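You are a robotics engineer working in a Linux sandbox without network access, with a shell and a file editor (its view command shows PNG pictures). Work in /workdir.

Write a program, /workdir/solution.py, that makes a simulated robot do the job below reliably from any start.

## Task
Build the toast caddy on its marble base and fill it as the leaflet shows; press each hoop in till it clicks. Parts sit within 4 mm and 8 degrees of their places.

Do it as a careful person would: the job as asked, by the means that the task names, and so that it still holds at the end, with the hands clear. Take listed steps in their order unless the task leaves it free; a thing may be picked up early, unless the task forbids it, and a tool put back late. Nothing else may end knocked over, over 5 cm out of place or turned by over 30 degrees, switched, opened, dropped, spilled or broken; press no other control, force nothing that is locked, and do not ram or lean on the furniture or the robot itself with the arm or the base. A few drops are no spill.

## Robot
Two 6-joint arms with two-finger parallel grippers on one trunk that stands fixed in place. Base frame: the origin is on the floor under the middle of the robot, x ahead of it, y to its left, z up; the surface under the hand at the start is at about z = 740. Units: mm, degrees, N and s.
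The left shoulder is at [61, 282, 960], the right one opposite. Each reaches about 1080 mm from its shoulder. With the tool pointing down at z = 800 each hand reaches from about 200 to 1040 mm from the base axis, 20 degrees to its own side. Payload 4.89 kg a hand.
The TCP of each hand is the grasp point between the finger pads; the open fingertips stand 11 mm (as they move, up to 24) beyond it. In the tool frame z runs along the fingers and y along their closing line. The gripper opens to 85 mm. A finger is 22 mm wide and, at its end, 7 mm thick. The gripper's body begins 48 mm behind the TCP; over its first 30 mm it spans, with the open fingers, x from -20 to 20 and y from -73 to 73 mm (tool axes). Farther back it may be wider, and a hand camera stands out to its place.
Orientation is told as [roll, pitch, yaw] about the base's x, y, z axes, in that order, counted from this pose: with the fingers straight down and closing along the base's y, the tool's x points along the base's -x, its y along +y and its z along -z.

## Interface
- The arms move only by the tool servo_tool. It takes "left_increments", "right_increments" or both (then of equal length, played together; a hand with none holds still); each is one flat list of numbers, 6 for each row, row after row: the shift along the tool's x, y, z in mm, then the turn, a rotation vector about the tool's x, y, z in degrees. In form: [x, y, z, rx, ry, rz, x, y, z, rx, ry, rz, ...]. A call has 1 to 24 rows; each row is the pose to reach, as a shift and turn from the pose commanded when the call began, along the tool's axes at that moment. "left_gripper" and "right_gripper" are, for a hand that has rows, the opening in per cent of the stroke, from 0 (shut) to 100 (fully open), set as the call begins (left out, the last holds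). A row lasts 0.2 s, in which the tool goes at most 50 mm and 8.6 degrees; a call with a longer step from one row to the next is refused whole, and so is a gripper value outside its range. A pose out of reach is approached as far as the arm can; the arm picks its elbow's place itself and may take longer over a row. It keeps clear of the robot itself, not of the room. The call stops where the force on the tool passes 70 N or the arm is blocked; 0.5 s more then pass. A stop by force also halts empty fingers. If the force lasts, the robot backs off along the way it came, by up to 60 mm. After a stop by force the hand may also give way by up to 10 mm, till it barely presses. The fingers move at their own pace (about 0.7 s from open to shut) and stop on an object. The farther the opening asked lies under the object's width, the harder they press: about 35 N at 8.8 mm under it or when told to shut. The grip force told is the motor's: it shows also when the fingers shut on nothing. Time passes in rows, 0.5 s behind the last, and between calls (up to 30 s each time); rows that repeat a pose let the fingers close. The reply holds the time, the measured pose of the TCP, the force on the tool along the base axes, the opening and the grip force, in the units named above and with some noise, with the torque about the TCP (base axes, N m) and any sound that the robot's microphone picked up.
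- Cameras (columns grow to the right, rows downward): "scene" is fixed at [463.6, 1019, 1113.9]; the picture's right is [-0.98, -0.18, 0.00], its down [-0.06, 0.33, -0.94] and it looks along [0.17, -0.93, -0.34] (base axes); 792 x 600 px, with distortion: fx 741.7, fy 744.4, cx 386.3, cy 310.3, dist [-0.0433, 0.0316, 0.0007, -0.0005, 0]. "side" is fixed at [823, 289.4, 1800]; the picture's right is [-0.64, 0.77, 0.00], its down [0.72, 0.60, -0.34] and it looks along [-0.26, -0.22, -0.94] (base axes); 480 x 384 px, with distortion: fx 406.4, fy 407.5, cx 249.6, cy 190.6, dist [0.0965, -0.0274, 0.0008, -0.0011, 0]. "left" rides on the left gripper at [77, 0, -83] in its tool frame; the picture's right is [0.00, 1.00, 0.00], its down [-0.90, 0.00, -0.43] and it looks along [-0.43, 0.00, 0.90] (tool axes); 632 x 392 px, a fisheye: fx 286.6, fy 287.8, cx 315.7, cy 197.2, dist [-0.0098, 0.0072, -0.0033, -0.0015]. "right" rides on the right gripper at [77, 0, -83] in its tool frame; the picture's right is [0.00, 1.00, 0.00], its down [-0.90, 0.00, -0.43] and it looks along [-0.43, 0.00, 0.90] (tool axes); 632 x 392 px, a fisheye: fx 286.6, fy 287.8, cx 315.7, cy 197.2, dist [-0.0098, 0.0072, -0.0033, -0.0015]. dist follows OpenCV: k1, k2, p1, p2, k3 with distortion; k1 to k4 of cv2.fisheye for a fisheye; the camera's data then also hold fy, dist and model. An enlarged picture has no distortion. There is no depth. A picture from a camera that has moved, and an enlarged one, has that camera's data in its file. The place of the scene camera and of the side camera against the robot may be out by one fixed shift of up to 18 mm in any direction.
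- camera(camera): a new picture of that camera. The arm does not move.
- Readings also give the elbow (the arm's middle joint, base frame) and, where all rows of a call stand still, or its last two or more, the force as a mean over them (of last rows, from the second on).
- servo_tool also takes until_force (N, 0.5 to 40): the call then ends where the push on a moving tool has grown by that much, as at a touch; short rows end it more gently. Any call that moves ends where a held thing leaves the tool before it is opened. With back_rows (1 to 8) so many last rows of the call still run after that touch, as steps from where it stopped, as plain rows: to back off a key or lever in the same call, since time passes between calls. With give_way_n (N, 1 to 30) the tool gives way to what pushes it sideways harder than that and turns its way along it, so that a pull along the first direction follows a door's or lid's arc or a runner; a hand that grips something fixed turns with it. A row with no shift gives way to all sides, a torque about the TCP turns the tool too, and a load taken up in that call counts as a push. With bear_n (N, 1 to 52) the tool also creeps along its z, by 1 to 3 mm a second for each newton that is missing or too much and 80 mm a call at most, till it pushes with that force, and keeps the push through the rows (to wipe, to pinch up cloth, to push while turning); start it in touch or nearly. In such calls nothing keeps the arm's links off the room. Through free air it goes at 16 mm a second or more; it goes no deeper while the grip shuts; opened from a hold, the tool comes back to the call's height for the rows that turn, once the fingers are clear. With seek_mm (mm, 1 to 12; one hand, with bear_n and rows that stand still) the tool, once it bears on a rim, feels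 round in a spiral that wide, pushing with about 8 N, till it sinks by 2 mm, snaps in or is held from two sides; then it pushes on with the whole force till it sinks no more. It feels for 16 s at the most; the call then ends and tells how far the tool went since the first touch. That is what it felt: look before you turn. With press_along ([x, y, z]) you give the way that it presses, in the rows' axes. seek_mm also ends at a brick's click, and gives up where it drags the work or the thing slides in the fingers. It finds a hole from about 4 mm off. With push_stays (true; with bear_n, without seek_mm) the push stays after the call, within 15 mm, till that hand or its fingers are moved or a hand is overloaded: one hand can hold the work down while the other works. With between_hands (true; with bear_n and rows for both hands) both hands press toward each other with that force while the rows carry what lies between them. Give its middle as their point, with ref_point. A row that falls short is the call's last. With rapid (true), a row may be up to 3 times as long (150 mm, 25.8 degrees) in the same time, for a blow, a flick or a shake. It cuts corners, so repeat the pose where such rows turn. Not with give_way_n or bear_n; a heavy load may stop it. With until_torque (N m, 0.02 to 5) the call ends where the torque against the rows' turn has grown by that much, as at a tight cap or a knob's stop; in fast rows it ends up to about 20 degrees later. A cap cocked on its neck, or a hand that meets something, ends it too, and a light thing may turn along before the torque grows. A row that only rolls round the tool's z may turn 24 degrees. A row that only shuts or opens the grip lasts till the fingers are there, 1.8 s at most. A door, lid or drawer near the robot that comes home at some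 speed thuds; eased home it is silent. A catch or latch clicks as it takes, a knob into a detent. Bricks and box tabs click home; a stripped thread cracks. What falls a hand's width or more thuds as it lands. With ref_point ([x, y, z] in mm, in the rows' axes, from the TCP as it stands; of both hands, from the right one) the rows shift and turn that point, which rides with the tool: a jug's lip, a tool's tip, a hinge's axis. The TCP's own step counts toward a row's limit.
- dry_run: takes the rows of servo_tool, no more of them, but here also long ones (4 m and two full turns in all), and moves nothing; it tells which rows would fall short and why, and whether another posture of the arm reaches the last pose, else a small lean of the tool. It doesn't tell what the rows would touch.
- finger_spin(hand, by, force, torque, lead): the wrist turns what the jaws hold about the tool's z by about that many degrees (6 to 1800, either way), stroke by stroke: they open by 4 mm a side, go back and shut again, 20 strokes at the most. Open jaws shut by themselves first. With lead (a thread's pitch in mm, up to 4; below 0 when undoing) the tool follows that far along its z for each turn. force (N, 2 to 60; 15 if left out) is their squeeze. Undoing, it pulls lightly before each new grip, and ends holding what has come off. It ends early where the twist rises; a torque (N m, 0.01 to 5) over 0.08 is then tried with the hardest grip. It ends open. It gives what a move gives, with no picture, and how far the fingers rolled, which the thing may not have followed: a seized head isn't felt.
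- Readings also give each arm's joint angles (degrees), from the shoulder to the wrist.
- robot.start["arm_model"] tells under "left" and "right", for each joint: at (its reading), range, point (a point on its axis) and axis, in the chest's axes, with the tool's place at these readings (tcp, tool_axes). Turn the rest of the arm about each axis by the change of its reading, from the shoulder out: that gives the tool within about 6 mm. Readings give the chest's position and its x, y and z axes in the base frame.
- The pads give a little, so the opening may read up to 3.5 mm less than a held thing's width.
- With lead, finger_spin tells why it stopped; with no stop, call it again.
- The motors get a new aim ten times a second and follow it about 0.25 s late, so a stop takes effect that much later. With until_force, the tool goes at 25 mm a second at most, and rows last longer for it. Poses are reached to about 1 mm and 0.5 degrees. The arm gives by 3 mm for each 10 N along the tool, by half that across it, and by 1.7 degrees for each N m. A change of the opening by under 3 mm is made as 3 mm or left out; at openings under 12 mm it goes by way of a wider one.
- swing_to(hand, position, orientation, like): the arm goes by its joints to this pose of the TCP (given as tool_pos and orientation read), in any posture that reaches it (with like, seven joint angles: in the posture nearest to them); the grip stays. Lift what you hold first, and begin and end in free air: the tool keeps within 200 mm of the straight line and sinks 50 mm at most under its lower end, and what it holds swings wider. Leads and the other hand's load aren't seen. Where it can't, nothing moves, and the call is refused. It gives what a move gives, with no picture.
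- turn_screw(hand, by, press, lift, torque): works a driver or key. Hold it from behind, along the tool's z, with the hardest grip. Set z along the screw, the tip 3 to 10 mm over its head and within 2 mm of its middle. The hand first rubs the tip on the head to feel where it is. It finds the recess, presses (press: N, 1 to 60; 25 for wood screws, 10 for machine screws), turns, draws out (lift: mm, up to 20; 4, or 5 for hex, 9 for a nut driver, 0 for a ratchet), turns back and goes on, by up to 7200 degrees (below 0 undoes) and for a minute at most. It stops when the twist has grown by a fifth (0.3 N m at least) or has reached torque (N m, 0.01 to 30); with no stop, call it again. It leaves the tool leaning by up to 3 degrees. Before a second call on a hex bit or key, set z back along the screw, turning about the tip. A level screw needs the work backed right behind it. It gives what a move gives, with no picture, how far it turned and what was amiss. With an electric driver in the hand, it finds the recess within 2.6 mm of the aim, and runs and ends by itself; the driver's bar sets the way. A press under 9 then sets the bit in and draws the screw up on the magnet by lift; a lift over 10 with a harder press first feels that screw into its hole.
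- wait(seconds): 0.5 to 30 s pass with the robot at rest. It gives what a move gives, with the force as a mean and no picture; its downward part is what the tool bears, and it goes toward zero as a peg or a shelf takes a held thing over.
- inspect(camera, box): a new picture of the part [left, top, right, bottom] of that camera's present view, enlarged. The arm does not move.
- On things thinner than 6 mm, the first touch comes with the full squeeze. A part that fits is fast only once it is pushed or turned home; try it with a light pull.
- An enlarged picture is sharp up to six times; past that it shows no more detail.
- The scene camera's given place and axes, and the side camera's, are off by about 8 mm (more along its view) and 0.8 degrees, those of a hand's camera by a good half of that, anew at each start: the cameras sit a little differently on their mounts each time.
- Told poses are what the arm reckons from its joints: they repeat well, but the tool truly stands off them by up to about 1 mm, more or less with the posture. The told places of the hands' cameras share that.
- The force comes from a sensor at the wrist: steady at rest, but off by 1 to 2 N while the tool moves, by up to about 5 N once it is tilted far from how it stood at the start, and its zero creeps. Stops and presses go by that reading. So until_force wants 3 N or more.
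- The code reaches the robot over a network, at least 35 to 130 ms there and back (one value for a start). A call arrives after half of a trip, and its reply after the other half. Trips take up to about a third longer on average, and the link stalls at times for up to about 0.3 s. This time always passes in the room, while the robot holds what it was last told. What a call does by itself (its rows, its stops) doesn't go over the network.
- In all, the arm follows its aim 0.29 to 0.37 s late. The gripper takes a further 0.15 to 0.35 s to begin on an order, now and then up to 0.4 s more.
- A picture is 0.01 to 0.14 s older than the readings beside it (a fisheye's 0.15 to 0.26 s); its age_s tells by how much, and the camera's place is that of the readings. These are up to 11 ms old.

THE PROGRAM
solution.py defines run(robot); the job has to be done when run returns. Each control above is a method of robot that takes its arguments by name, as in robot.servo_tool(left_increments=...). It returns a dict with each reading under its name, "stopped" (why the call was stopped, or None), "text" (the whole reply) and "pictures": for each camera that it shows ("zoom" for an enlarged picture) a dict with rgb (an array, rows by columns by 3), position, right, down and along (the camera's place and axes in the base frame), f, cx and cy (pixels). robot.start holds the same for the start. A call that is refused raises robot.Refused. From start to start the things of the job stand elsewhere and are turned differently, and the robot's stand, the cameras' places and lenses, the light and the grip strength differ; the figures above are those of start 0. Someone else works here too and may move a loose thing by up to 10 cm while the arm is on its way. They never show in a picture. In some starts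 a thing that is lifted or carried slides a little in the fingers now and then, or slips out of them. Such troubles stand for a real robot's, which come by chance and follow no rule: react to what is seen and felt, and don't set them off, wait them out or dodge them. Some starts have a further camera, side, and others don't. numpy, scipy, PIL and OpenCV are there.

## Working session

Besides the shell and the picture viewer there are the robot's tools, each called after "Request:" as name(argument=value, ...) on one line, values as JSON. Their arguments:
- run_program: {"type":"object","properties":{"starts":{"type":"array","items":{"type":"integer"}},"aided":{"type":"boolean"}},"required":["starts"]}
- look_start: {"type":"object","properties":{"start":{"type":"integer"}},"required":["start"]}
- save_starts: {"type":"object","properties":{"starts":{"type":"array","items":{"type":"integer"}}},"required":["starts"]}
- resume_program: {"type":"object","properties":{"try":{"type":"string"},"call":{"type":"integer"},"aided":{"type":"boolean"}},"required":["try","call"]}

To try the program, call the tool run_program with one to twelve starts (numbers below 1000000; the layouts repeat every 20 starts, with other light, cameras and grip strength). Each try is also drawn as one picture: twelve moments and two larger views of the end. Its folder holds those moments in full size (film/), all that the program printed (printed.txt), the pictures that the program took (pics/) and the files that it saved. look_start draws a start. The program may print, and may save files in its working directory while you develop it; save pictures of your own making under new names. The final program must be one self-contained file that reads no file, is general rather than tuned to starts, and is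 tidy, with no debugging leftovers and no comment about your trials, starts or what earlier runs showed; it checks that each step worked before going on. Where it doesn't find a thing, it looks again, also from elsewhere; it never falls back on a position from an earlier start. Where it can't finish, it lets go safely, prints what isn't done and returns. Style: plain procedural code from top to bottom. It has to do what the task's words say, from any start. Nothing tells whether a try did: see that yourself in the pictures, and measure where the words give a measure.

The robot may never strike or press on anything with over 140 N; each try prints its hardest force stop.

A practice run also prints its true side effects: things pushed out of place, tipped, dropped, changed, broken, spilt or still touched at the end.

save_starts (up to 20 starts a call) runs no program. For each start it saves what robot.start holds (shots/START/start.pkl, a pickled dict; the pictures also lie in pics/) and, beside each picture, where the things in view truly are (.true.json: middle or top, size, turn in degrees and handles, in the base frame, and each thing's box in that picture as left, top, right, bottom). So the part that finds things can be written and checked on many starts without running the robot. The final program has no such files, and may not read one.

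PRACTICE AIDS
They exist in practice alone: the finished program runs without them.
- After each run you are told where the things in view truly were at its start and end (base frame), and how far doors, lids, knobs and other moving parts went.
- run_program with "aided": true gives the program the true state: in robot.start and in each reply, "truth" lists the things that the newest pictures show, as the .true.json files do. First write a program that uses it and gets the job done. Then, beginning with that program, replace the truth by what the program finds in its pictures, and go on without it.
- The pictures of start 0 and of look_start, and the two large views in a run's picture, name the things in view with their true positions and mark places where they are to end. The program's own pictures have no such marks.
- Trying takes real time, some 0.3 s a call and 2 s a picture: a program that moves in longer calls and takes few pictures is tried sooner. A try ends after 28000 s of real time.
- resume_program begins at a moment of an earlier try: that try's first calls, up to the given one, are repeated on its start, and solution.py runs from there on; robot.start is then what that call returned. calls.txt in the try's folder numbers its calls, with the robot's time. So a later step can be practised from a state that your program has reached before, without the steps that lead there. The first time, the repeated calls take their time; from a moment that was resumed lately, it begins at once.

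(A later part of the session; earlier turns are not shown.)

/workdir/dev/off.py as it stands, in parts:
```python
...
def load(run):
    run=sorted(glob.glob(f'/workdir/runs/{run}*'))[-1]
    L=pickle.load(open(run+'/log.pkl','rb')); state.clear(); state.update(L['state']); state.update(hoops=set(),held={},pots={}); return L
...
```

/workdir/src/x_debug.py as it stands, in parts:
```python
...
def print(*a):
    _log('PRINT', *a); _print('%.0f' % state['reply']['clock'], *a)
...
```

```bash
cd /workdir && for s in 9 17 1; do echo "=== $s"; grep -n -B12 -A3 "does not get where" runs/015_start$s/log.txt | cut -c1-330 | head -48; done
```

```text
=== 9
190- 208.6 #131 FIT68 registered base_outline [45] sup 0.87 [597.1, 50.6, 762.3] [0.0, 0.0, -18.3] delta [-0.2, -0.0, 0.3] [0.0, 0.0, -0.6] ERR [0.1, -0.4, 0.3] true yaw -18.0 tilt 0
191- 208.6 #131 FIT69 check_seat hoop_outline [44, 45] sup 0.98 [582.5, 4.5, 745.6] [-0.6, 0.4, -17.6] delta [-0.0, -0.4, -0.4] [-0.6, 0.4, 0.1] ERR [0.8, -0.3, -0.2] true yaw -18.0 tilt 0
192- 208.6 #131 > install ['butter pot']
193- 208.6 #131 > fetch ['butter pot']
194- 212.2 #132   servo right 13 {} [479.7, -499.7, 1039.6] [0.0, 0.0, 0.0] F [0.1, 0.4, -0.4] w 85.3 0.1   
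195- 215.0 #133   servo left 10 {'left_gripper': 100.0} [500.0, 220.1, 1050.0] [0.2, 0.0, 0.1] F [0.3, -1.1, -0.4] w 85.3 0.1   
196- 215.0 #134 > examine_pot ['left', 'butter pot']
197- 218.0 #135   servo left 11 {'left_gripper': 100.0} [343.9, 501.5, 1053.3] [-0.1, -6.7, -45.0] F [0.0, -1.6, -0.4] w 85.3 0.0   
198- 221.8 #137   servo left 15 {'left_gripper': 100.0} [344.4, 301.5, 1053.6] [0.2, -6.8, 44.9] F [0.1, -0.7, -0.8] w 85.3 0.2   
199- 221.8 #138 FIT70 examine_pot pot_outline [47, 48] sup 0.98 [445.2, 405.9, 760.5] [47.5, 84.8, 42.9] delta [-2.0, 0.5, -1.1] [0.9, -0.7, -0.0] ERR [-0.8, 0.9, -1.5] true yaw -95.0 tilt 90
200- 221.8 #138 FIT71 examine_pot pot_outline [47, 48] sup 0.98 [445.1, 405.9, 760.6] [46.5, 84.7, 41.8] delta [-0.1, 0.0, -0.1] [0.1, -0.1, 0.0] ERR [-0.9, 0.9, -1.4] true yaw -95.0 tilt 90
201- 224.4 #139   servo left 10 {'left_gripper': 100.0} [325.4, 396.8, 950.5] [-0.2, -17.4, 3.4] F [-0.1, -2.2, -0.2] w 85.3 0.0   clock: 224.4 left_tool_pos: [325.4, 396.8, 950.5] left_orientation: [-0.2, -17.4, 3.4] left_wrist_force: [-0.1, -2.2, -0.2] left_wrist_torque: [0.29, -0.02, 0.09] left_width: 85.3 left_gripper_force:
202: 224.4 #139 PRINT butter pot: the arm does not get where it should
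203- 224.4 #139 > recover []
204- 224.4 #139 > install ['butter pot']
205- 224.4 #139 > fetch ['butter pot']
206- 226.9 #140   servo left 9 {'left_gripper': 100.0} [499.5, 219.4, 1050.9] [-0.2, -0.2, 0.0] F [-0.1, -0.3, -0.4] w 85.3 0.0   
207- 226.9 #141 > examine_pot ['left', 'butter pot']
208- 230.0 #142   servo left 11 {'left_gripper': 100.0} [343.7, 501.2, 1055.1] [0.0, -6.5, -44.9] F [0.1, -1.3, -0.3] w 85.3 0.0   
209- 233.8 #144   servo left 15 {'left_gripper': 100.0} [343.6, 301.4, 1053.7] [0.4, -6.7, 44.7] F [-0.5, -1.0, -0.7] w 85.3 0.0   
210- 233.8 #145 FIT72 examine_pot pot_outline [50, 51] sup 0.96 [444.5, 405.7, 761.1] [42.6, 85.2, 37.8] delta [-1.9, 0.4, -1.2] [1.7, 0.3, -0.0] ERR [-1.5, 0.7, -0.9] true yaw -95.0 tilt 90
211- 233.8 #145 FIT73 examine_pot pot_outline [50, 51] sup 0.96 [444.5, 405.7, 761.2] [42.4, 85.1, 37.6] delta [-0.1, -0.0, -0.0] [-0.0, -0.0, 0.0] ERR [-1.5, 0.7, -0.8] true yaw -95.0 tilt 90
212- 236.3 #146   servo left 10 {'left_gripper': 100.0} [324.8, 395.7, 950.7] [-0.6, -17.5, 3.6] F [-0.2, -2.4, 0.4] w 85.3 0.1   clock: 236.3 left_tool_pos: [324.8, 395.7, 950.7] left_orientation: [-0.6, -17.5, 3.6] left_wrist_force: [-0.2, -2.4, 0.4] left_wrist_torque: [0.32, 0.0, 0.12] left_width: 85.3 left_gripper_force: 0.1
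213: 236.3 #146 PRINT butter pot: the arm does not get where it should
214- 236.3 #146 > recover []
215- 236.3 #146 > install ['butter pot']
216- 236.3 #146 > fetch ['butter pot']
217- 238.9 #147   servo left 9 {'left_gripper': 100.0} [500.0, 219.1, 1048.6] [0.4, 0.0, -0.1] F [-0.6, -0.9, -0.3] w 85.3 0.0   
218- 238.9 #148 > examine_pot ['left', 'butter pot']
219- 241.9 #149   servo left 11 {'left_gripper': 100.0} [343.5, 500.9, 1054.1] [0.0, -6.5, -45.0] F [-0.1, -1.6, -0.9] w 85.3 0.1   
220- 245.8 #151   servo left 15 {'left_gripper': 100.0} [344.9, 300.7, 1054.3] [0.0, -6.7, 44.8] F [-0.5, -0.9, -0.6] w 85.3 0.1   
221- 245.8 #152 FIT74 examine_pot pot_outline [53, 54] sup 0.96 [444.6, 405.7, 761.5] [39.8, 84.9, 35.3] delta [-1.8, 0.3, -1.0] [1.5, -0.0, -0.0] ERR [-1.4, 0.7, -0.5] true yaw -95.0 tilt 90
222- 245.8 #152 FIT75 examine_pot pot_outline [53, 54] sup 0.96 [444.5, 405.7, 761.6] [39.3, 84.8, 34.7] delta [-0.1, -0.0, -0.1] [0.1, -0.1, -0.0] ERR [-1.5, 0.7, -0.4] true yaw -95.0 tilt 90
223- 248.3 #153   servo left 10 {'left_gripper': 100.0} [323.9, 396.5, 950.7] [0.0, -17.6, 3.3] F [0.0, -1.3, 0.5] w 85.3 0.0   clock: 248.3 left_tool_pos: [323.9, 396.5, 950.7] left_orientation: [0.0, -17.6, 3.3] left_wrist_force: [0.0, -1.3, 0.5] left_wrist_torque: [0.17, 0.02, 0.07] left_width: 85.3 left_gripper_force: 0.0 le
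224: 248.3 #153 PRINT butter pot: the arm does not get where it should
225- 248.3 #153 > recover []
226- 248.3 #153 > install ['butter pot']
227- 248.3 #153 > fetch ['butter pot']
228- 250.8 #154   servo left 9 {'left_gripper': 100.0} [500.6, 220.7, 1050.7] [-0.3, -0.3, 0.0] F [0.0, -0.5, -1.1] w 85.3 0.0   
229- 250.8 #155 > examine_pot ['left', 'butter pot']
230- 253.9 #156   servo left 11 {'left_gripper': 100.0} [342.8, 500.6, 1056.0] [-0.2, -6.3, -44.7] F [0.1, -1.0, -0.8] w 85.3 0.1   
231- 257.7 #158   servo left 15 {'left_gripper': 100.0} [344.6, 301.3, 1053.2] [0.0, -6.7, 44.8] F [-0.3, -1.2, -0.8] w 85.3 0.0   
232- 257.7 #159 FIT76 examine_pot pot_outline [56, 57] sup 0.97 [445.1, 405.6, 761.1] [47.1, 84.7, 42.4] delta [-2.0, 0.5, -1.2] [1.0, -0.7, -0.0] ERR [-0.9, 0.6, -0.9] true yaw -95.0 tilt 90
233- 257.7 #159 FIT77 examine_pot pot_outline [56, 57] sup 0.96 [445.0, 405.7, 761.2] [47.2, 84.8, 42.5] delta [-0.1, 0.0, -0.0] [-0.0, 0.0, 0.0] ERR [-1.0, 0.7, -0.8] true yaw -95.0 tilt 90
234- 260.2 #160   servo left 10 {'left_gripper': 100.0} [325.0, 397.5, 950.1] [-0.1, -17.6, 3.0] F [0.2, -1.2, 0.4] w 85.3 0.0   clock: 260.2 left_tool_pos: [325.0, 397.5, 950.1] left_orientation: [-0.1, -17.6, 3.0] left_wrist_force: [0.2, -1.2, 0.4] left_wrist_torque: [0.16, 0.03, 0.04] left_width: 85.3 left_gripper_force: 0.0 
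235: 260.2 #160 PRINT butter pot: the arm does not get where it should
236- 260.2 #160 > recover []
237- 260.2 #160 > install ['butter pot']
=== 17
198- 206.4 #135   servo right 12 {} [479.1, -499.7, 1040.5] [0.0, 0.1, 0.0] F [-0.4, -0.1, 0.2] w 85.0 0.0   
199- 207.7 #136   servo left 3 {} [612.8, 2.8, 872.1] [-0.8, -0.2, -2.0] F [-0.5, -0.2, -0.7] w 14.0 0.0   
200- 210.5 #137   servo left 10 {'left_gripper': 100.0} [500.7, 220.0, 1051.1] [0.2, 0.1, -0.1] F [0.7, -0.1, -1.0] w 85.0 0.1   
201- 210.5 #138 > examine_pot ['left', 'butter pot']
202- 213.1 #139   servo left 9 {'left_gripper': 100.0} [612.4, 242.0, 1053.6] [-0.1, -6.6, -44.8] F [-0.3, 0.0, -0.9] w 85.0 0.0   
203- 216.8 #141   servo left 15 {'left_gripper': 100.0} [612.6, 49.3, 1053.6] [0.3, -6.4, 44.7] F [-0.3, 0.9, -0.3] w 85.0 0.0   
204- 216.8 #142 FIT73 examine_pot pot_outline [49, 50] sup 0.76 [714.9, 148.4, 762.1] [2.8, -25.0, -0.2] delta [-1.3, 0.2, -1.7] [1.8, 2.7, 0.0] ERR [-0.1, -0.6, 0.1] true yaw 5.0 tilt 90
205- 216.8 #142 FIT74 examine_pot pot_outline [49, 50] sup 0.74 [715.1, 148.5, 761.8] [2.8, -25.5, -0.2] delta [0.0, 0.0, -0.4] [0.0, -0.5, -0.0] ERR [0.1, -0.5, -0.2] true yaw 5.0 tilt 90
206- 219.5 #143   servo left 9 {'left_gripper': 100.0} [714.8, 147.6, 902.1] [-0.1, 10.2, 0.0] F [0.1, -0.4, -0.6] w 85.0 0.1   
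207- 219.5 #144 FIT75 mouth_direction mouth_outline [51] sup 0.09 [715.0, 149.6, 761.8] [3.0, -25.5, -0.7] delta [-0.1, 1.1, 0.0] [-0.0, -0.0, -0.0] 
208- 219.5 #144 > pick ['left', 'butter pot']
209- 221.6 #145   servo left 10 {'left_gripper': 77.6} [749.4, 152.6, 884.7] [-0.2, 40.6, 3.5] F [1.6, -1.6, -1.0] w 66.3 0.0   clock: 221.6 left_tool_pos: [749.4, 152.6, 884.7] left_orientation: [-0.2, 40.6, 3.5] left_wrist_force: [1.6, -1.6, -1.0] left_wrist_torque: [0.19, 0.27, -0.19] left_width: 66.3 left_gripper_force: 0.0 
210: 221.6 #145 PRINT butter pot: the arm does not get where it should
211- 221.6 #145 > recover []
212- 222.5 #146   servo left 6 {} [749.5, 152.5, 885.6] [-0.2, 40.6, 3.5] F [1.6, -1.6, -1.3] w 66.3 0.0   clock: 222.5 left_tool_pos: [749.5, 152.5, 885.6] left_orientation: [-0.2, 40.6, 3.5] left_wrist_force: [1.6, -1.6, -1.3] left_wrist_torque: [0.18, 0.28, -0.2] left_width: 66.3 left_gripper_force: 0.0 left_joint angles: [8.
213: 222.5 #146 PRINT butter pot: the arm does not get where it should
214- 222.5 #146 > recover []
215- 223.4 #147   servo left 6 {} [750.3, 152.9, 887.1] [-0.3, 40.5, 3.5] F [1.0, -1.3, -2.1] w 66.3 0.0   clock: 223.4 left_tool_pos: [750.3, 152.9, 887.1] left_orientation: [-0.3, 40.5, 3.5] left_wrist_force: [1.0, -1.3, -2.1] left_wrist_torque: [0.11, 0.29, -0.15] left_width: 66.3 left_gripper_force: 0.0 left_joint angles: [8
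216: 223.4 #147 PRINT butter pot: the arm does not get where it should
217- 223.4 #147 > recover []
218- 224.2 #148   servo left 6 {} [750.6, 153.8, 889.1] [-0.3, 40.4, 3.5] F [1.2, -2.3, -2.4] w 66.3 0.1   clock: 224.2 left_tool_pos: [750.6, 153.8, 889.1] left_orientation: [-0.3, 40.4, 3.5] left_wrist_force: [1.2, -2.3, -2.4] left_wrist_torque: [0.22, 0.34, -0.25] left_width: 66.3 left_gripper_force: 0.1 left_joint angles: [8
219: 224.2 #148 PRINT butter pot: the arm does not get where it should
220- 224.2 #148 > recover []
221- 225.1 #149   servo left 6 {} [751.4, 153.7, 890.0] [-0.4, 40.1, 3.5] F [1.2, -1.2, -1.6] w 66.3 0.1   clock: 225.1 left_tool_pos: [751.4, 153.7, 890.0] left_orientation: [-0.4, 40.1, 3.5] left_wrist_force: [1.2, -1.2, -1.6] left_wrist_torque: [0.1, 0.27, -0.17] left_width: 66.3 left_gripper_force: 0.1 left_joint angles: [8.
222: 225.1 #149 PRINT butter pot: the arm does not get where it should
223- 225.1 #149 PRINT not done: butter pot
224- 225.1 #149 > install ['jam pot']
225- 225.1 #149 > fetch ['jam pot']
=== 1
331- 319.1 #209 FIT115 examine_pot pot_outline [70, 71] sup 0.72 [775.1, 102.3, 763.7] [-54.1, -14.6, 8.5] delta [0.0, 0.2, -0.1] [0.3, 0.1, 0.0] ERR [-0.9, 0.3, 1.7] true yaw 2.0 tilt 90
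332- 323.7 #210   servo left 19 {'left_gripper': 100.0} [742.0, 211.1, 925.4] [-0.2, -19.8, -71.3] F [-1.4, 0.6, -0.5] w 85.0 0.0   
333- 323.7 #211 FIT116 mouth_direction mouth_outline [72] sup 0.10 [775.0, 102.1, 764.0] [-53.9, -15.4, 7.9] delta [-0.1, -0.3, -0.0] [0.0, -0.0, 0.0] 
334- 323.7 #211 > pick ['left', 'jam pot']
335- 326.6 #212   servo left 10 {'left_gripper': 77.6} [785.3, 73.3, 872.6] [-0.1, 33.4, -71.4] F [1.1, -0.5, 0.1] w 66.3 0.1   clock: 326.6 left_tool_pos: [785.3, 73.3, 872.6] left_orientation: [-0.1, 33.4, -71.4] left_wrist_force: [1.1, -0.5, 0.1] left_wrist_torque: [0.04, 0.12, 0.09] left_width: 66.3 left_gripper_force: 0.1 l
336- 328.3 #213   servo left 5 {} [785.8, 70.8, 833.2] [0.1, 34.5, -71.2] F [1.2, -0.8, 0.4] w 66.3 0.0   
337- 332.0 #214   servo left 15 {'until_force': 5.0} [773.1, 105.6, 780.7] [0.1, 34.4, -71.2] F [1.2, -0.6, 0.6] w 66.3 0.0   
338- 332.0 #215 FIT117 pick pot_outline [73] sup 0.31 [774.9, 103.2, 762.5] [-178.5, 55.4, 110.4] delta [1.6, 0.1, -0.0] [0.2, 0.0, -0.0] ERR [-1.1, 1.2, 0.5] true yaw 2.0 tilt 90
339- 332.0 #215 PRINT jam pot: the pot is not where it was
340- 332.0 #215 > recover []
341- 333.9 #216   servo left 6 {} [785.8, 67.6, 838.0] [0.1, 34.4, -71.2] F [0.9, -0.3, 0.2] w 66.3 0.1   
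342- 335.1 #217   servo left 4 {} [785.2, 68.8, 855.0] [0.2, 34.3, -71.2] F [0.9, -0.6, -0.1] w 66.3 0.0   clock: 335.1 left_tool_pos: [785.2, 68.8, 855.0] left_orientation: [0.2, 34.3, -71.2] left_wrist_force: [0.9, -0.6, -0.1] left_wrist_torque: [0.06, 0.1, 0.07] left_width: 66.3 left_gripper_force: 0.0 left_joint angles: [23.
343: 335.1 #217 PRINT jam pot: the arm does not get where it should
344- 335.1 #217 > recover []
345- 335.9 #218   servo left 6 {} [783.3, 66.8, 857.9] [0.2, 34.3, -71.2] F [1.1, 0.1, 0.2] w 66.3 0.0   clock: 335.9 left_tool_pos: [783.3, 66.8, 857.9] left_orientation: [0.2, 34.3, -71.2] left_wrist_force: [1.1, 0.1, 0.2] left_wrist_torque: [-0.04, 0.13, 0.08] left_width: 66.3 left_gripper_force: 0.0 left_joint angles: [23.7,
346: 335.9 #218 PRINT jam pot: the arm does not get where it should
347- 335.9 #218 > recover []
348- 336.8 #219   servo left 6 {} [784.0, 65.5, 861.7] [0.7, 34.0, -70.9] F [1.0, -0.5, 0.0] w 66.3 0.0   clock: 336.8 left_tool_pos: [784.0, 65.5, 861.7] left_orientation: [0.7, 34.0, -70.9] left_wrist_force: [1.0, -0.5, 0.0] left_wrist_torque: [0.04, 0.1, 0.06] left_width: 66.3 left_gripper_force: 0.0 left_joint angles: [23.8,
349: 336.8 #219 PRINT jam pot: the arm does not get where it should
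350- 336.8 #219 > recover []
351- 337.7 #220   servo left 6 {} [783.0, 63.7, 864.1] [0.7, 33.9, -71.0] F [1.3, -0.5, 0.0] w 66.3 0.2   clock: 337.7 left_tool_pos: [783.0, 63.7, 864.1] left_orientation: [0.7, 33.9, -71.0] left_wrist_force: [1.3, -0.5, 0.0] left_wrist_torque: [0.05, 0.15, 0.09] left_width: 66.3 left_gripper_force: 0.2 left_joint angles: [23.9
352: 337.7 #220 PRINT jam pot: the arm does not get where it should
353- 337.7 #220 PRINT not done: jam pot
354- 337.7 #220 > install ['slice 1']
355- 337.7 #220 > fetch ['slice 1']
```

```bash
cd /workdir && python3 -c "
import pickle,json
s=pickle.load(open('shots/0/start.pkl','rb'))
print(s.keys())
for h in ('left','right'):
    m=s['arm_model'][h]
    print(h, json.dumps(m) if isinstance(m,dict) else m)
"; ls /workdir /workdir/runs/015_start17; sed -n 140,150p runs/015_start17/calls.txt | cut -c1-400; cat dev/off.py dev/show.py
```

```text
dict_keys(['stopped', 'text', 'clock', 'left_tool_pos', 'left_orientation', 'left_wrist_force', 'left_wrist_torque', 'left_width', 'left_gripper_force', 'left_joint angles', 'left_elbow', 'right_tool_pos', 'right_orientation', 'right_wrist_force', 'right_wrist_torque', 'right_width', 'right_gripper_force', 'right_joint angles', 'right_elbow', 'chest position', 'chest axes', 'pictures', 'arm_model'])
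left {"at": [-0.38, 10.12, 0.0, 96.1, 106.23, 89.99, -0.36], "range": [[-170.0, 170.0], [-95.0, 112.0], [0.0, 0.0], [2.0, 164.0], [-66.0, 273.0], [-170.0, 170.0], [-175.0, 175.0]], "point": [[60.0, 420.0, 0.0], [60.9, 282.0, 0.0], [60.9, 282.0, 0.0], [134.7, 413.5, 418.4], [511.1, 416.0, 308.9], [512.0, 289.0, 308.9], [612.0, 289.6, 208.9]], "axis": [[0.0, 0.0, -1.0], [-0.0066, 1.0, 0.0], [0.0, 0.0, 0.0], [-0.0066, 1.0, 0.0], [0.0066, -1.0, 0.0], [1.0, 0.0066, 0.0002], [-0.0002, 0.0003, 1.0]], "slides": [false, false, false, false, false, false, false], "tcp": [612.0, 289.6, 66.9], "tool_axes": [[-1.0, -0.0003, -0.0002], [-0.0003, 1.0, -0.0003], [0.0002, -0.0003, -1.0]]}
right {"at": [-1.65, 11.97, 0.0, 94.77, 106.74, 90.01, -1.64], "range": [[-170.0, 170.0], [-95.0, 112.0], [0.0, 0.0], [2.0, 164.0], [-66.0, 273.0], [-170.0, 170.0], [-175.0, 175.0]], "point": [[60.0, -420.0, 0.0], [64.0, -282.1, 0.0], [64.0, -282.1, 0.0], [148.3, -415.5, 415.8], [523.5, -426.4, 302.9], [527.2, -299.4, 302.9], [627.2, -302.3, 202.9]], "axis": [[0.0, 0.0, 1.0], [0.0288, 0.9996, 0.0], [0.0, 0.0, 0.0], [0.0288, 0.9996, 0.0], [-0.0288, -0.9996, 0.0], [-0.9996, 0.0288, 0.0], [0.0, -0.0001, -1.0]], "slides": [false, false, false, false, false, false, false], "tcp": [627.2, -302.3, 60.8], "tool_axes": [[-1.0, 0.0001, 0.0], [0.0001, 1.0, -0.0001], [0.0, -0.0001, -1.0]]}
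/workdir:
__pycache__
build.sh
dev
leaf.py
m.py
pics
runs
shots
solution.py
src
start0
summ.py
summ.txt
v

/workdir/runs/015_start17:
calls.txt
film
film.png
log.pkl
log.txt
pics
printed.txt
solution.py
140 213.1 s inspect
141 216.8 s servo_tool
142 216.9 s inspect
143 219.5 s servo_tool
144 219.6 s inspect
145 221.6 s servo_tool
146 222.5 s servo_tool
147 223.4 s servo_tool
148 224.2 s servo_tool
149 225.1 s servo_tool
150 227.9 s servo_tool
import sys,json,glob,pickle,time,os
for f in sorted(glob.glob('/workdir/src/[a-w]*.py')): exec(compile(open(f).read(),f,'exec'))
def things(s):
    seen={}
    for f in glob.glob(f'/workdir/shots/{s}/pics/*.true.json'):
        for t in json.load(open(f))['things']: seen[(t['name'],tuple(t['centre']))]=t
    return list(seen.values())
def setup(d):
    state.clear(); state.update(reply=dict(d),mount={},hoops=set(),table=740.,held={},balance={h:np.ones(3,np.float32) for h in HANDS})
    for h in HANDS: state['mount'][h]=compose(inverse(tool_pose(h)),camera_pose(d['pictures'][h]))
    state['told_mount']=dict(state['mount'])
def oldview(c,p,o,z,w=85):
    state['reply'].update({c+'_tool_pos':p,c+'_orientation':o,c+'_width':w}); return make_view(c,z)
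def draw(view,outline,pose,im=None,col=(0,255,0)):
    im=view['rgb'][:,:,::-1].copy() if im is None else im
    for p,n,l,hw in outline(local(pose,eye_pose(view)[0])):
        for q in ([p] if not hw else [p+n*hw,p-n*hw]):
            P=placed(pose,q)
            for (u,v),hid in zip(project(view,P),behind_gripper(view,P)): cv2.circle(im,(int(u*16),int(v*16)),20,(0,0,255) if hid else col,-1,cv2.LINE_AA,4)
    return im
def sheet(ims,cols,cell,out='/workdir/v/a.png'):
    ims=[cv2.resize(i,(cell,int(cell*i.shape[0]/i.shape[1])),interpolation=cv2.INTER_AREA) for i in ims]; rows=[]
    for i in range(0,len(ims),cols):
        r=ims[i:i+cols]; c=np.zeros((max(x.shape[0] for x in r),cell*cols,3),np.uint8)
        for j,x in enumerate(r): c[:x.shape[0],j*cell:(j+1)*cell]=x
        rows.append(c)
    cv2.imwrite(out,np.vstack(rows))
def ps(pose): return '%s %s'%(pose[0].round(1),Rotation.from_matrix(pose[1]).as_euler('xyz',degrees=True).round(1))
np.set_printoptions(suppress=True,linewidth=160)
def load(run):
    run=sorted(glob.glob(f'/workdir/runs/{run}*'))[-1]
    L=pickle.load(open(run+'/log.pkl','rb')); state.clear(); state.update(L['state']); state.update(hoops=set(),held={},pots={}); return L
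def getview(L,i,tool=None):
    q=dict(L['views'][i]); q['rgb']=cv2.imdecode(q['jpg'],1); q['image']=cv2.GaussianBlur(q['rgb']*state['balance'][q['hand']],(0,0),.7)
    if tool is not None: q['tool']=tool
    return q
def getfit(L,k):
    f=L['fits'][k]; state['hoops']=f['hoops']; state['mount']=f['mount']; n,kw=f['outline']; kw=dict(kw); lv=kw.pop('above',None); kw.pop('buried',None)
    o=partial(globals()[n],**{a:(globals()[b] if isinstance(b,str) else b) for a,b in kw.items()})
    V=[getview(L,i,t) for i,t in f['views']]
    for v,l in zip(V,f.get('load',[])):
        if l is not None: v['load']=l
    return f,(o if lv is None else above(o,lv)),V
def label(im,t): cv2.putText(im,str(t),(4,22),0,.7,(0,255,255),2); return im
def err(L,v,key,pose,off=0):
    c=placed(pose,(0,0,off)); T=[t for t in v['truth'] if key in t['name']]
    if not T: return ''
    t=min(T,key=lambda t:np.linalg.norm(c-t['centre'])); return 'ERR %s tilt %s'%((c-t['centre']).round(1),t['tilt'])
def resid(o,pose,V,reach=2.5):
    r=[];P=[];W=[]
    for v in V:
        p,n,t=edge_table(o,pose,v,reach); a,w=strongest_edges(t); r.append(a); P.append(local(pose,p)); W.append(w)
    return np.concatenate(r),np.vstack(P),np.concatenate(W)
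exec(open('/workdir/dev/off.py').read())
# show.py run cols cell f12 v3 ...
L=load(sys.argv[1]); ims=[]
for a in sys.argv[4:]:
    if a[0]=='v': ims.append(label(getview(L,int(a[1:]))['rgb'][:,:,::-1].copy(),a))
    else:
        f,o,V=getfit(L,int(a[1:]))
        for v in V: ims.append(label(draw(v,o,f['pose']),'%s v%d %.2f'%(a,v['id'],f['support'])))
sheet(ims,int(sys.argv[2]),int(sys.argv[3]))
```

```bash
cd /workdir && python3 dev/show.py 015_start17 3 520 f73 f75 v49 v50 2>&1 | tail -3; cat summ.txt | head -70
```

```text
--- 0 [612.0, 289.5, 1026.9] [627.0, -302.4, 1020.8] [0.0, 0.0, 0.0] [0.0, 0.0, 960.0] [('scene', (600, 792, 3), 742, [464, 1019, 1114]), ('right', (392, 632, 3), 287, [550, -302, 1104]), ('left', (392, 632, 3), 287, [536, 290, 1110]), ('side', (384, 480, 3), 406, [823, 289, 1800])]
   black parts board [694.0, 385.0, 752.0] [300.0, 300.0, 24.0] -90.0 0 [740.0, 764.0]
   blue butter pot [599.0, 571.0, 762.0] [44.0, 44.0, 44.0] -144.0 0 [740.0, 784.0]
   blue cooling board [694.0, -205.0, 759.0] [300.0, 300.0, 38.0] -90.0 0 [740.0, 778.0]
   copper hoop [634.0, 285.0, 783.0] [65.0, 5.0, 66.0] 0.0 0 [750.0, 817.0]
   copper hoop [634.0, 335.0, 783.0] [65.0, 5.0, 66.0] 0.0 0 [750.0, 817.0]
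   copper hoop [634.0, 385.0, 783.0] [65.0, 5.0, 66.0] 0.0 0 [750.0, 816.0]
   copper hoop [634.0, 435.0, 783.0] [65.0, 5.0, 66.0] 0.0 0 [750.0, 816.0]
   copper hoop [634.0, 485.0, 783.0] [65.0, 5.0, 66.0] 0.0 0 [750.0, 816.0]
   leaflet [959.0, 113.0, 873.0] [420.0, 193.0, 265.0] -93.0 0 [740.0, 1005.0]
   marble caddy base [670.0, 97.0, 751.0] [95.0, 226.0, 22.0] -4.0 0 [740.0, 762.0]
   napkin [676.0, -470.0, 763.0] None None None None
   red jam pot [499.0, 416.0, 762.0] [44.0, 44.0, 44.0] -93.0 90 [732.0, 791.0]
   toast triangle [675.0, -304.0, 788.0] [135.0, 12.0, 76.0] 0.0 0 [750.0, 826.0]
   toast triangle [675.0, -238.0, 788.0] [135.0, 12.0, 76.0] 0.0 0 [750.0, 826.0]
   toast triangle [675.0, -172.0, 788.0] [135.0, 12.0, 76.0] 0.0 0 [750.0, 826.0]
   toast triangle [675.0, -106.0, 788.0] [135.0, 12.0, 76.0] 0.0 0 [750.0, 826.0]
--- 1 [591.5, 164.2, 1010.7] [543.1, -340.0, 1025.7] [-0.1, 0.0, 0.0] [-0.0, -0.0, 959.9] [('scene', (600, 792, 3), 782, [334, -795, 1166]), ('right', (392, 632, 3), 287, [466, -339, 1108]), ('left', (392, 632, 3), 287, [515, 166, 1094]), ('side', (384, 480, 3), 518, [804, 195, 2115])]
   black parts board [686.0, 297.0, 752.0] [300.0, 300.0, 24.0] -89.0 0 [740.0, 764.0]
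   blue butter pot [775.0, 313.0, 772.0] [44.0, 44.0, 44.0] 8.0 0 [750.0, 794.0]
   blue cooling board [693.0, -306.0, 759.0] [300.0, 300.0, 38.0] -90.0 0 [740.0, 778.0]
   copper hoop [623.0, 396.0, 783.0] [65.0, 5.0, 66.0] 1.0 0 [750.0, 816.0]
   copper hoop [625.0, 346.0, 783.0] [65.0, 5.0, 66.0] 1.0 0 [750.0, 816.0]
   copper hoop [626.0, 296.0, 783.0] [65.0, 5.0, 66.0] 1.0 0 [750.0, 816.0]
   copper hoop [627.0, 246.0, 783.0] [65.0, 5.0, 66.0] 1.0 0 [750.0, 817.0]
   copper hoop [628.0, 196.0, 783.0] [65.0, 5.0, 66.0] 1.0 0 [750.0, 817.0]
   leaflet [954.0, -4.0, 873.0] [420.0, 193.0, 265.0] -90.0 0 [740.0, 1005.0]
   marble caddy base [654.0, -17.0, 751.0] [95.0, 226.0, 22.0] 2.0 0 [740.0, 762.0]
   napkin [676.0, -570.0, 763.0] None None None None
   red jam pot [776.0, 102.0, 762.0] [44.0, 44.0, 44.0] 2.0 90 [732.0, 791.0]
   toast triangle [674.0, -405.0, 788.0] [135.0, 12.0, 76.0] 0.0 0 [750.0, 826.0]
   toast triangle [674.0, -339.0, 788.0] [135.0, 12.0, 76.0] 0.0 0 [750.0, 826.0]
   toast triangle [674.0, -273.0, 788.0] [135.0, 12.0, 76.0] 0.0 0 [750.0, 826.0]
   toast triangle [674.0, -207.0, 788.0] [135.0, 12.0, 76.0] 0.0 0 [750.0, 826.0]
--- 2 [551.9, 97.9, 982.1] [632.7, -431.9, 1001.4] [0.0, 0.0, 0.0] [0.0, 0.1, 959.9] [('scene', (600, 792, 3), 782, [122, -1158, 1266]), ('right', (392, 632, 3), 287, [555, -432, 1084]), ('left', (392, 632, 3), 287, [474, 98, 1065]), ('side', (384, 480, 3), 518, [92, -143, 2109])]
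   black parts board [586.0, 246.0, 752.0] [300.0, 300.0, 24.0] -93.0 0 [740.0, 764.0]
   blue butter pot [687.0, 360.0, 772.0] [44.0, 44.0, 44.0] 22.0 0 [750.0, 794.0]
   blue cooling board [594.0, -355.0, 759.0] [300.0, 300.0, 38.0] -90.0 0 [740.0, 778.0]
   copper hoop [520.0, 149.0, 783.0] [65.0, 5.0, 66.0] -3.0 0 [750.0, 817.0]
   copper hoop [523.0, 199.0, 783.0] [65.0, 5.0, 66.0] -3.0 0 [750.0, 817.0]
   copper hoop [526.0, 249.0, 783.0] [65.0, 5.0, 66.0] -3.0 0 [750.0, 816.0]
   copper hoop [529.0, 299.0, 783.0] [65.0, 5.0, 66.0] -3.0 0 [750.0, 816.0]
   copper hoop [531.0, 349.0, 783.0] [65.0, 5.0, 66.0] -3.0 0 [750.0, 816.0]
   leaflet [858.0, -53.0, 873.0] [420.0, 193.0, 265.0] -90.0 0 [740.0, 1005.0]
   marble caddy base [586.0, -71.0, 751.0] [95.0, 226.0, 22.0] 2.0 0 [740.0, 762.0]
   napkin [576.0, -620.0, 763.0] None None None None
   red jam pot [539.0, 416.0, 767.0] [44.0, 44.0, 44.0] -171.0 19 [738.0, 797.0]
   toast triangle [575.0, -454.0, 788.0] [135.0, 12.0, 76.0] 0.0 0 [750.0, 826.0]
   toast triangle [575.0, -388.0, 788.0] [135.0, 12.0, 76.0] 0.0 0 [750.0, 826.0]
   toast triangle [575.0, -322.0, 788.0] [135.0, 12.0, 76.0] 0.0 0 [750.0, 826.0]
   toast triangle [575.0, -256.0, 788.0] [135.0, 12.0, 76.0] 0.0 0 [750.0, 826.0]
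--- 3 [632.9, 223.9, 986.4] [613.1, -245.3, 1039.3] [0.0, 0.0, 0.0] [-0.0, 0.0, 960.0] [('scene', (600, 792, 3), 782, [40, 752, 1076]), ('right', (392, 632, 3), 287, [536, -245, 1122]), ('left', (392, 632, 3), 287, [555, 224, 1069]), ('side', (384, 480, 3), 383, [334, -34, 1771])]
   black parts board [590.0, 345.0, 752.0] [300.0, 300.0, 24.0] -90.0 0 [740.0, 764.0]
   blue butter pot [640.0, 258.0, 772.0] [44.0, 44.0, 44.0] 98.0 0 [750.0, 794.0]
   blue cooling board [594.0, -255.0, 759.0] [300.0, 300.0, 38.0] -90.0 0 [740.0, 778.0]
   copper hoop [530.0, 245.0, 783.0] [65.0, 5.0, 66.0] 0.0 0 [750.0, 816.0]
   copper hoop [530.0, 295.0, 783.0] [65.0, 5.0, 66.0] 0.0 0 [750.0, 816.0]
   copper hoop [530.0, 345.0, 783.0] [65.0, 5.0, 66.0] 0.0 0 [750.0, 816.0]
   copper hoop [530.0, 395.0, 783.0] [65.0, 5.0, 66.0] 0.0 0 [750.0, 816.0]
   copper hoop [530.0, 445.0, 783.0] [65.0, 5.0, 66.0] 0.0 0 [750.0, 816.0]
   leaflet [860.0, 24.0, 873.0] [420.0, 193.0, 265.0] -90.0 0 [740.0, 1005.0]
   marble caddy base [568.0, 26.0, 751.0] [95.0, 226.0, 22.0] 0.0 0 [740.0, 762.0]
   napkin [576.0, -520.0, 763.0] None None None None
   red jam pot [675.0, 174.0, 767.0] [44.0, 44.0, 44.0] -171.0 16 [738.0, 795.0]
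   toast triangle [575.0, -354.0, 788.0] [135.0, 12.0, 76.0] 0.0 0 [750.0, 826.0]
   toast triangle [575.0, -288.0, 788.0] [135.0, 12.0, 76.0] 0.0 0 [750.0, 826.0]
   toast triangle [575.0, -222.0, 788.0] [135.0, 12.0, 76.0] 0.0 0 [750.0, 826.0]
   toast triangle [575.0, -156.0, 788.0] [135.0, 12.0, 76.0] 0.0 0 [750.0, 826.0]
--- 4 [587.4, 223.0, 1074.2] [676.8, -382.7, 1051.9] [0.0, 0.0, 0.0] [0.0, -0.0, 960.0] [('scene', (600, 792, 3), 782, [412, -837, 1060]), ('right', (392, 632, 3), 287, [600, -382, 1135]), ('left', (392, 632, 3), 287, [510, 224, 1157]), ('side', (384, 480, 3), 370, [357, -131, 1738])]
   black parts board [694.0, 285.0, 752.0] [300.0, 300.0, 24.0] -90.0 0 [740.0, 764.0]
```

View /workdir/v/a.png

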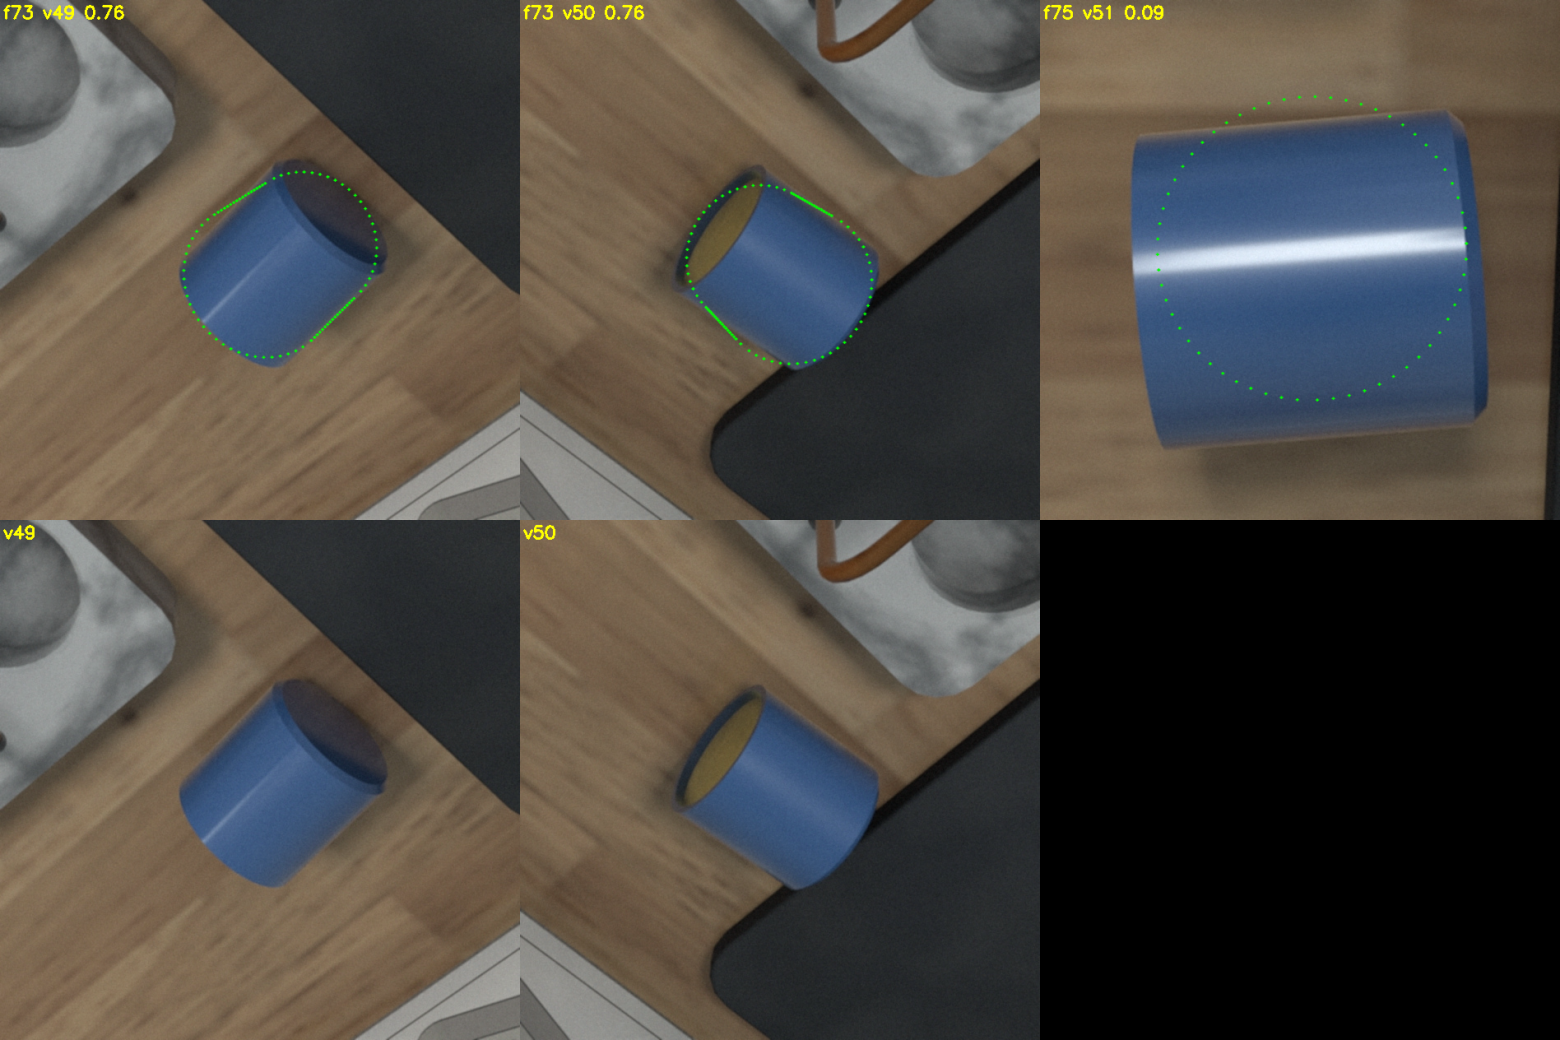

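```bash
cd /workdir && grep -n "slipped\|DROP" runs/*/log.txt | cut -c1-420; echo; for r in 015_start1 015_start15 015_start9; do grep -n -B9 "does not go in" runs/$r/log.txt | cut -c1-250; echo; done
```

```text
runs/010_start1/log.txt:173: 181.5 #116 PRINT hoop 5: the hoop slipped out of the fingers
runs/010_start4/log.txt:135: 148.3 #92 PRINT hoop 4: the hoop slipped out of the fingers
runs/010_start4/log.txt:189: 197.9 #124 PRINT hoop 5: the hoop slipped out of the fingers
runs/012_start4/log.txt:258: 573.6 #195 PRINT slice 3: the toast slipped out of the fingers
runs/012_start4/log.txt:277: 592.3 #208 PRINT slice 3: the toast slipped out of the fingers
runs/015_start1/log.txt:37:  50.5 #27 PRINT hoop 1: the hoop slipped out of the fingers
runs/015_start1/log.txt:45:  62.0 #35 DROP hoop 1 15 [628. 196. 770.] [('copper hoop', [623.0, 396.0, 783.0], 1.0, 0), ('copper hoop', [625.0, 346.0, 783.0], 1.0, 0), ('copper hoop', [626.0, 296.0, 783.0], 1.0, 0), ('copper hoop', [627.0, 246.0, 783.0], 1.0, 0), ('copper hoop', [629.0, 194.0, 783.0], 1.0, 3)]
runs/015_start1/log.txt:178: 193.5 #124 PRINT hoop 4: the hoop slipped out of the fingers
runs/015_start1/log.txt:186: 205.3 #132 DROP hoop 4 44 [642. 101. 770.] [('copper hoop', [623.0, 396.0, 783.0], 1.0, 0), ('copper hoop', [433.0, 77.0, 742.0], 43.0, 90), ('copper hoop', [653.0, -17.0, 779.0], 2.0, 0), ('copper hoop', [652.0, 7.0, 779.0], 2.0, 0), ('copper hoop', [651.0, 31.0, 779.0], 2.0, 0)]

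125- 144.6 #90 FIT39 refit_base base_outline [32] sup 0.96 [653.5, -17.2, 762.0] [-0.0, -0.0, 2.5] delta [0.4, -0.4, -0.0] [-0.0, -0.0, 0.0] ERR [0.5, -0.2, -0.0] true yaw 2.0 tilt 0
126- 146.0 #91   servo right 3 {'right_gripper': 100.0} [583.9, -158.1, 929.9] [-0.2, -32.5, 64.5] F [-0.2, -0.4, -0.5] w 85.0 0.1   
127- 146.0 #91 > line_up ['left', 'hoop 3', 23.0]
128- 150.3 #92   servo left 18 {'until_force': 5.0} [653.9, -16.8, 844.2] [-0.6, 0.0, 2.2] F [0.3, 0.3, -0.1] w 4.7 31.6   
129- 150.3 #93 FIT40 refit_base base_outline [33] sup 0.95 [652.9, -16.9, 762.0] [-0.0, -0.0, 2.5] delta [-0.6, 0.3, -0.0] [-0.0, -0.0, -0.1] ERR [-0.1, 0.1, -0.0] true yaw 2.0 tilt 0
130- 150.3 #94 FIT41 registered base_outline [34] sup 0.90 [652.7, -15.4, 762.4] [0.2, 0.1, 2.1] delta [-0.1, 1.5, 0.5] [0.2, 0.1, -0.4] ERR [-0.3, 1.6, 0.4] true yaw 2.0 tilt 0
131- 150.3 #94 FIT42 measure_in_hand hoop_outline [33, 34] sup 0.65 [654.2, -16.6, 769.3] [-0.2, 0.3, 2.5] delta [0.6, -0.3, 0.3] [-0.2, 0.5, 0.1] ERR [0.4, 0.5, 0.5] true yaw 2.0 tilt 0
132- 151.8 #95   servo left 3 {} [652.8, -17.4, 844.2] [-0.6, 0.0, 2.2] F [0.1, -0.1, -0.2] w 4.7 31.6   
133- 153.4 #96   servo left 8 {'until_force': 5.0} [652.4, -17.0, 834.0] [-0.5, 0.1, 2.2] F [0.4, 0.6, -0.6] w 4.7 31.4 stopped in row 5 (left hand): the force on the tool changed by as much as was asked; the commanded pose now li  
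134: 153.4 #96 PRINT hoop 3: the hoop does not go in

119- 143.8 #86 > line_up ['left', 'hoop 3', 23.0]
120- 148.2 #87   servo left 18 {'until_force': 5.0} [705.0, 95.2, 844.8] [-0.1, -0.1, -6.0] F [-0.1, -0.5, -0.5] w 4.8 25.6   
121- 148.2 #88 FIT37 refit_base base_outline [28] sup 0.94 [704.8, 95.1, 761.8] [-0.0, -0.0, -6.7] delta [0.0, -0.3, 0.0] [-0.0, -0.0, -0.0] ERR [0.8, 0.1, -0.2] true yaw -6.0 tilt 0
122- 148.2 #89 FIT38 registered base_outline [29] sup 0.92 [704.4, 95.3, 762.1] [-0.1, -0.1, -6.3] delta [-0.5, 0.1, 0.4] [-0.1, -0.1, 0.3] ERR [0.4, 0.3, 0.1] true yaw -6.0 tilt 0
123- 148.2 #89 FIT39 measure_in_hand hoop_outline [28, 29] sup 0.68 [705.2, 96.0, 769.2] [0.9, -0.1, -6.2] delta [0.4, 0.6, 0.8] [0.8, -0.1, 0.4] ERR [0.1, 0.5, 0.4] true yaw -6.0 tilt 1
124- 149.8 #90   servo left 3 {} [705.5, 94.3, 844.7] [-0.1, -0.1, -6.0] F [0.2, -0.1, 0.0] w 4.8 25.3   
125- 151.2 #91   servo left 3 {} [703.9, 94.7, 844.7] [-0.1, -0.1, -6.0] F [-0.3, 0.0, -0.6] w 4.8 25.7   
126- 152.5 #92   servo left 3 {} [705.3, 94.5, 844.4] [-0.1, -0.1, -6.0] F [0.2, 0.0, -0.3] w 4.8 26.0   
127- 154.1 #93   servo left 8 {'until_force': 5.0} [705.6, 94.2, 835.5] [-0.1, -0.1, -6.0] F [-0.2, -0.1, -1.0] w 4.8 25.3 stopped in row 5 (left hand): the force on the tool changed by as much as was asked; the commanded pose now li  
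128: 154.1 #93 PRINT hoop 3: the hoop does not go in

268- 304.0 #185   servo left 13 {} [569.3, -27.5, 905.8] [-1.0, 0.1, 72.4] F [-0.1, -1.6, -1.2] w 44.0 31.6   
269- 304.0 #186 FIT84 refit_base base_outline [67] sup 0.86 [596.7, 51.0, 762.0] [-0.0, -0.0, -17.7] delta [-0.6, 0.2, -0.0] [-0.0, -0.0, 0.1] ERR [-0.3, -0.0, -0.0] true yaw -18.0 tilt 0
270- 307.5 #187   servo right 13 {'right_gripper': 100.0} [428.7, -100.9, 931.9] [-0.3, -32.6, 25.2] F [1.1, -0.4, -0.8] w 85.3 0.0   
271- 307.5 #187 > line_up ['left', 'jam pot', 23.0]
272- 312.4 #188   servo left 21 {'until_force': 5.0} [570.7, -28.2, 816.6] [-1.0, 0.1, 72.3] F [-0.6, -1.7, -0.4] w 44.0 31.6   
273- 312.4 #189 FIT85 refit_base base_outline [68] sup 0.87 [597.1, 51.3, 762.0] [-0.0, -0.0, -17.8] delta [0.2, 0.4, 0.0] [0.0, -0.0, -0.1] ERR [0.1, 0.3, -0.0] true yaw -18.0 tilt 0
274- 312.4 #190 FIT86 registered base_outline [69] sup 0.73 [597.5, 50.5, 762.8] [0.1, 0.0, -18.3] delta [0.6, -0.6, 0.8] [0.1, 0.0, -0.5] ERR [0.5, -0.5, 0.8] true yaw -18.0 tilt 0
275- 312.4 #190 FIT87 measure_in_hand pot_outline [68, 69] sup 0.78 [571.3, -28.0, 791.3] [0.1, 0.5, 72.1] delta [0.0, 0.9, -0.7] [0.1, 0.4, 0.0] ERR [0.3, 1.0, 0.3] true yaw 76.0 tilt 2
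276- 314.3 #191   servo left 8 {'until_force': 5.0} [571.2, -28.0, 804.3] [-1.0, 0.0, 72.3] F [0.2, -0.3, -2.4] w 44.0 31.3 stopped in row 6 (left hand): the force on the tool changed by as much as was asked; the commanded pose now li  
277: 314.3 #191 PRINT jam pot: the pot does not go in
```

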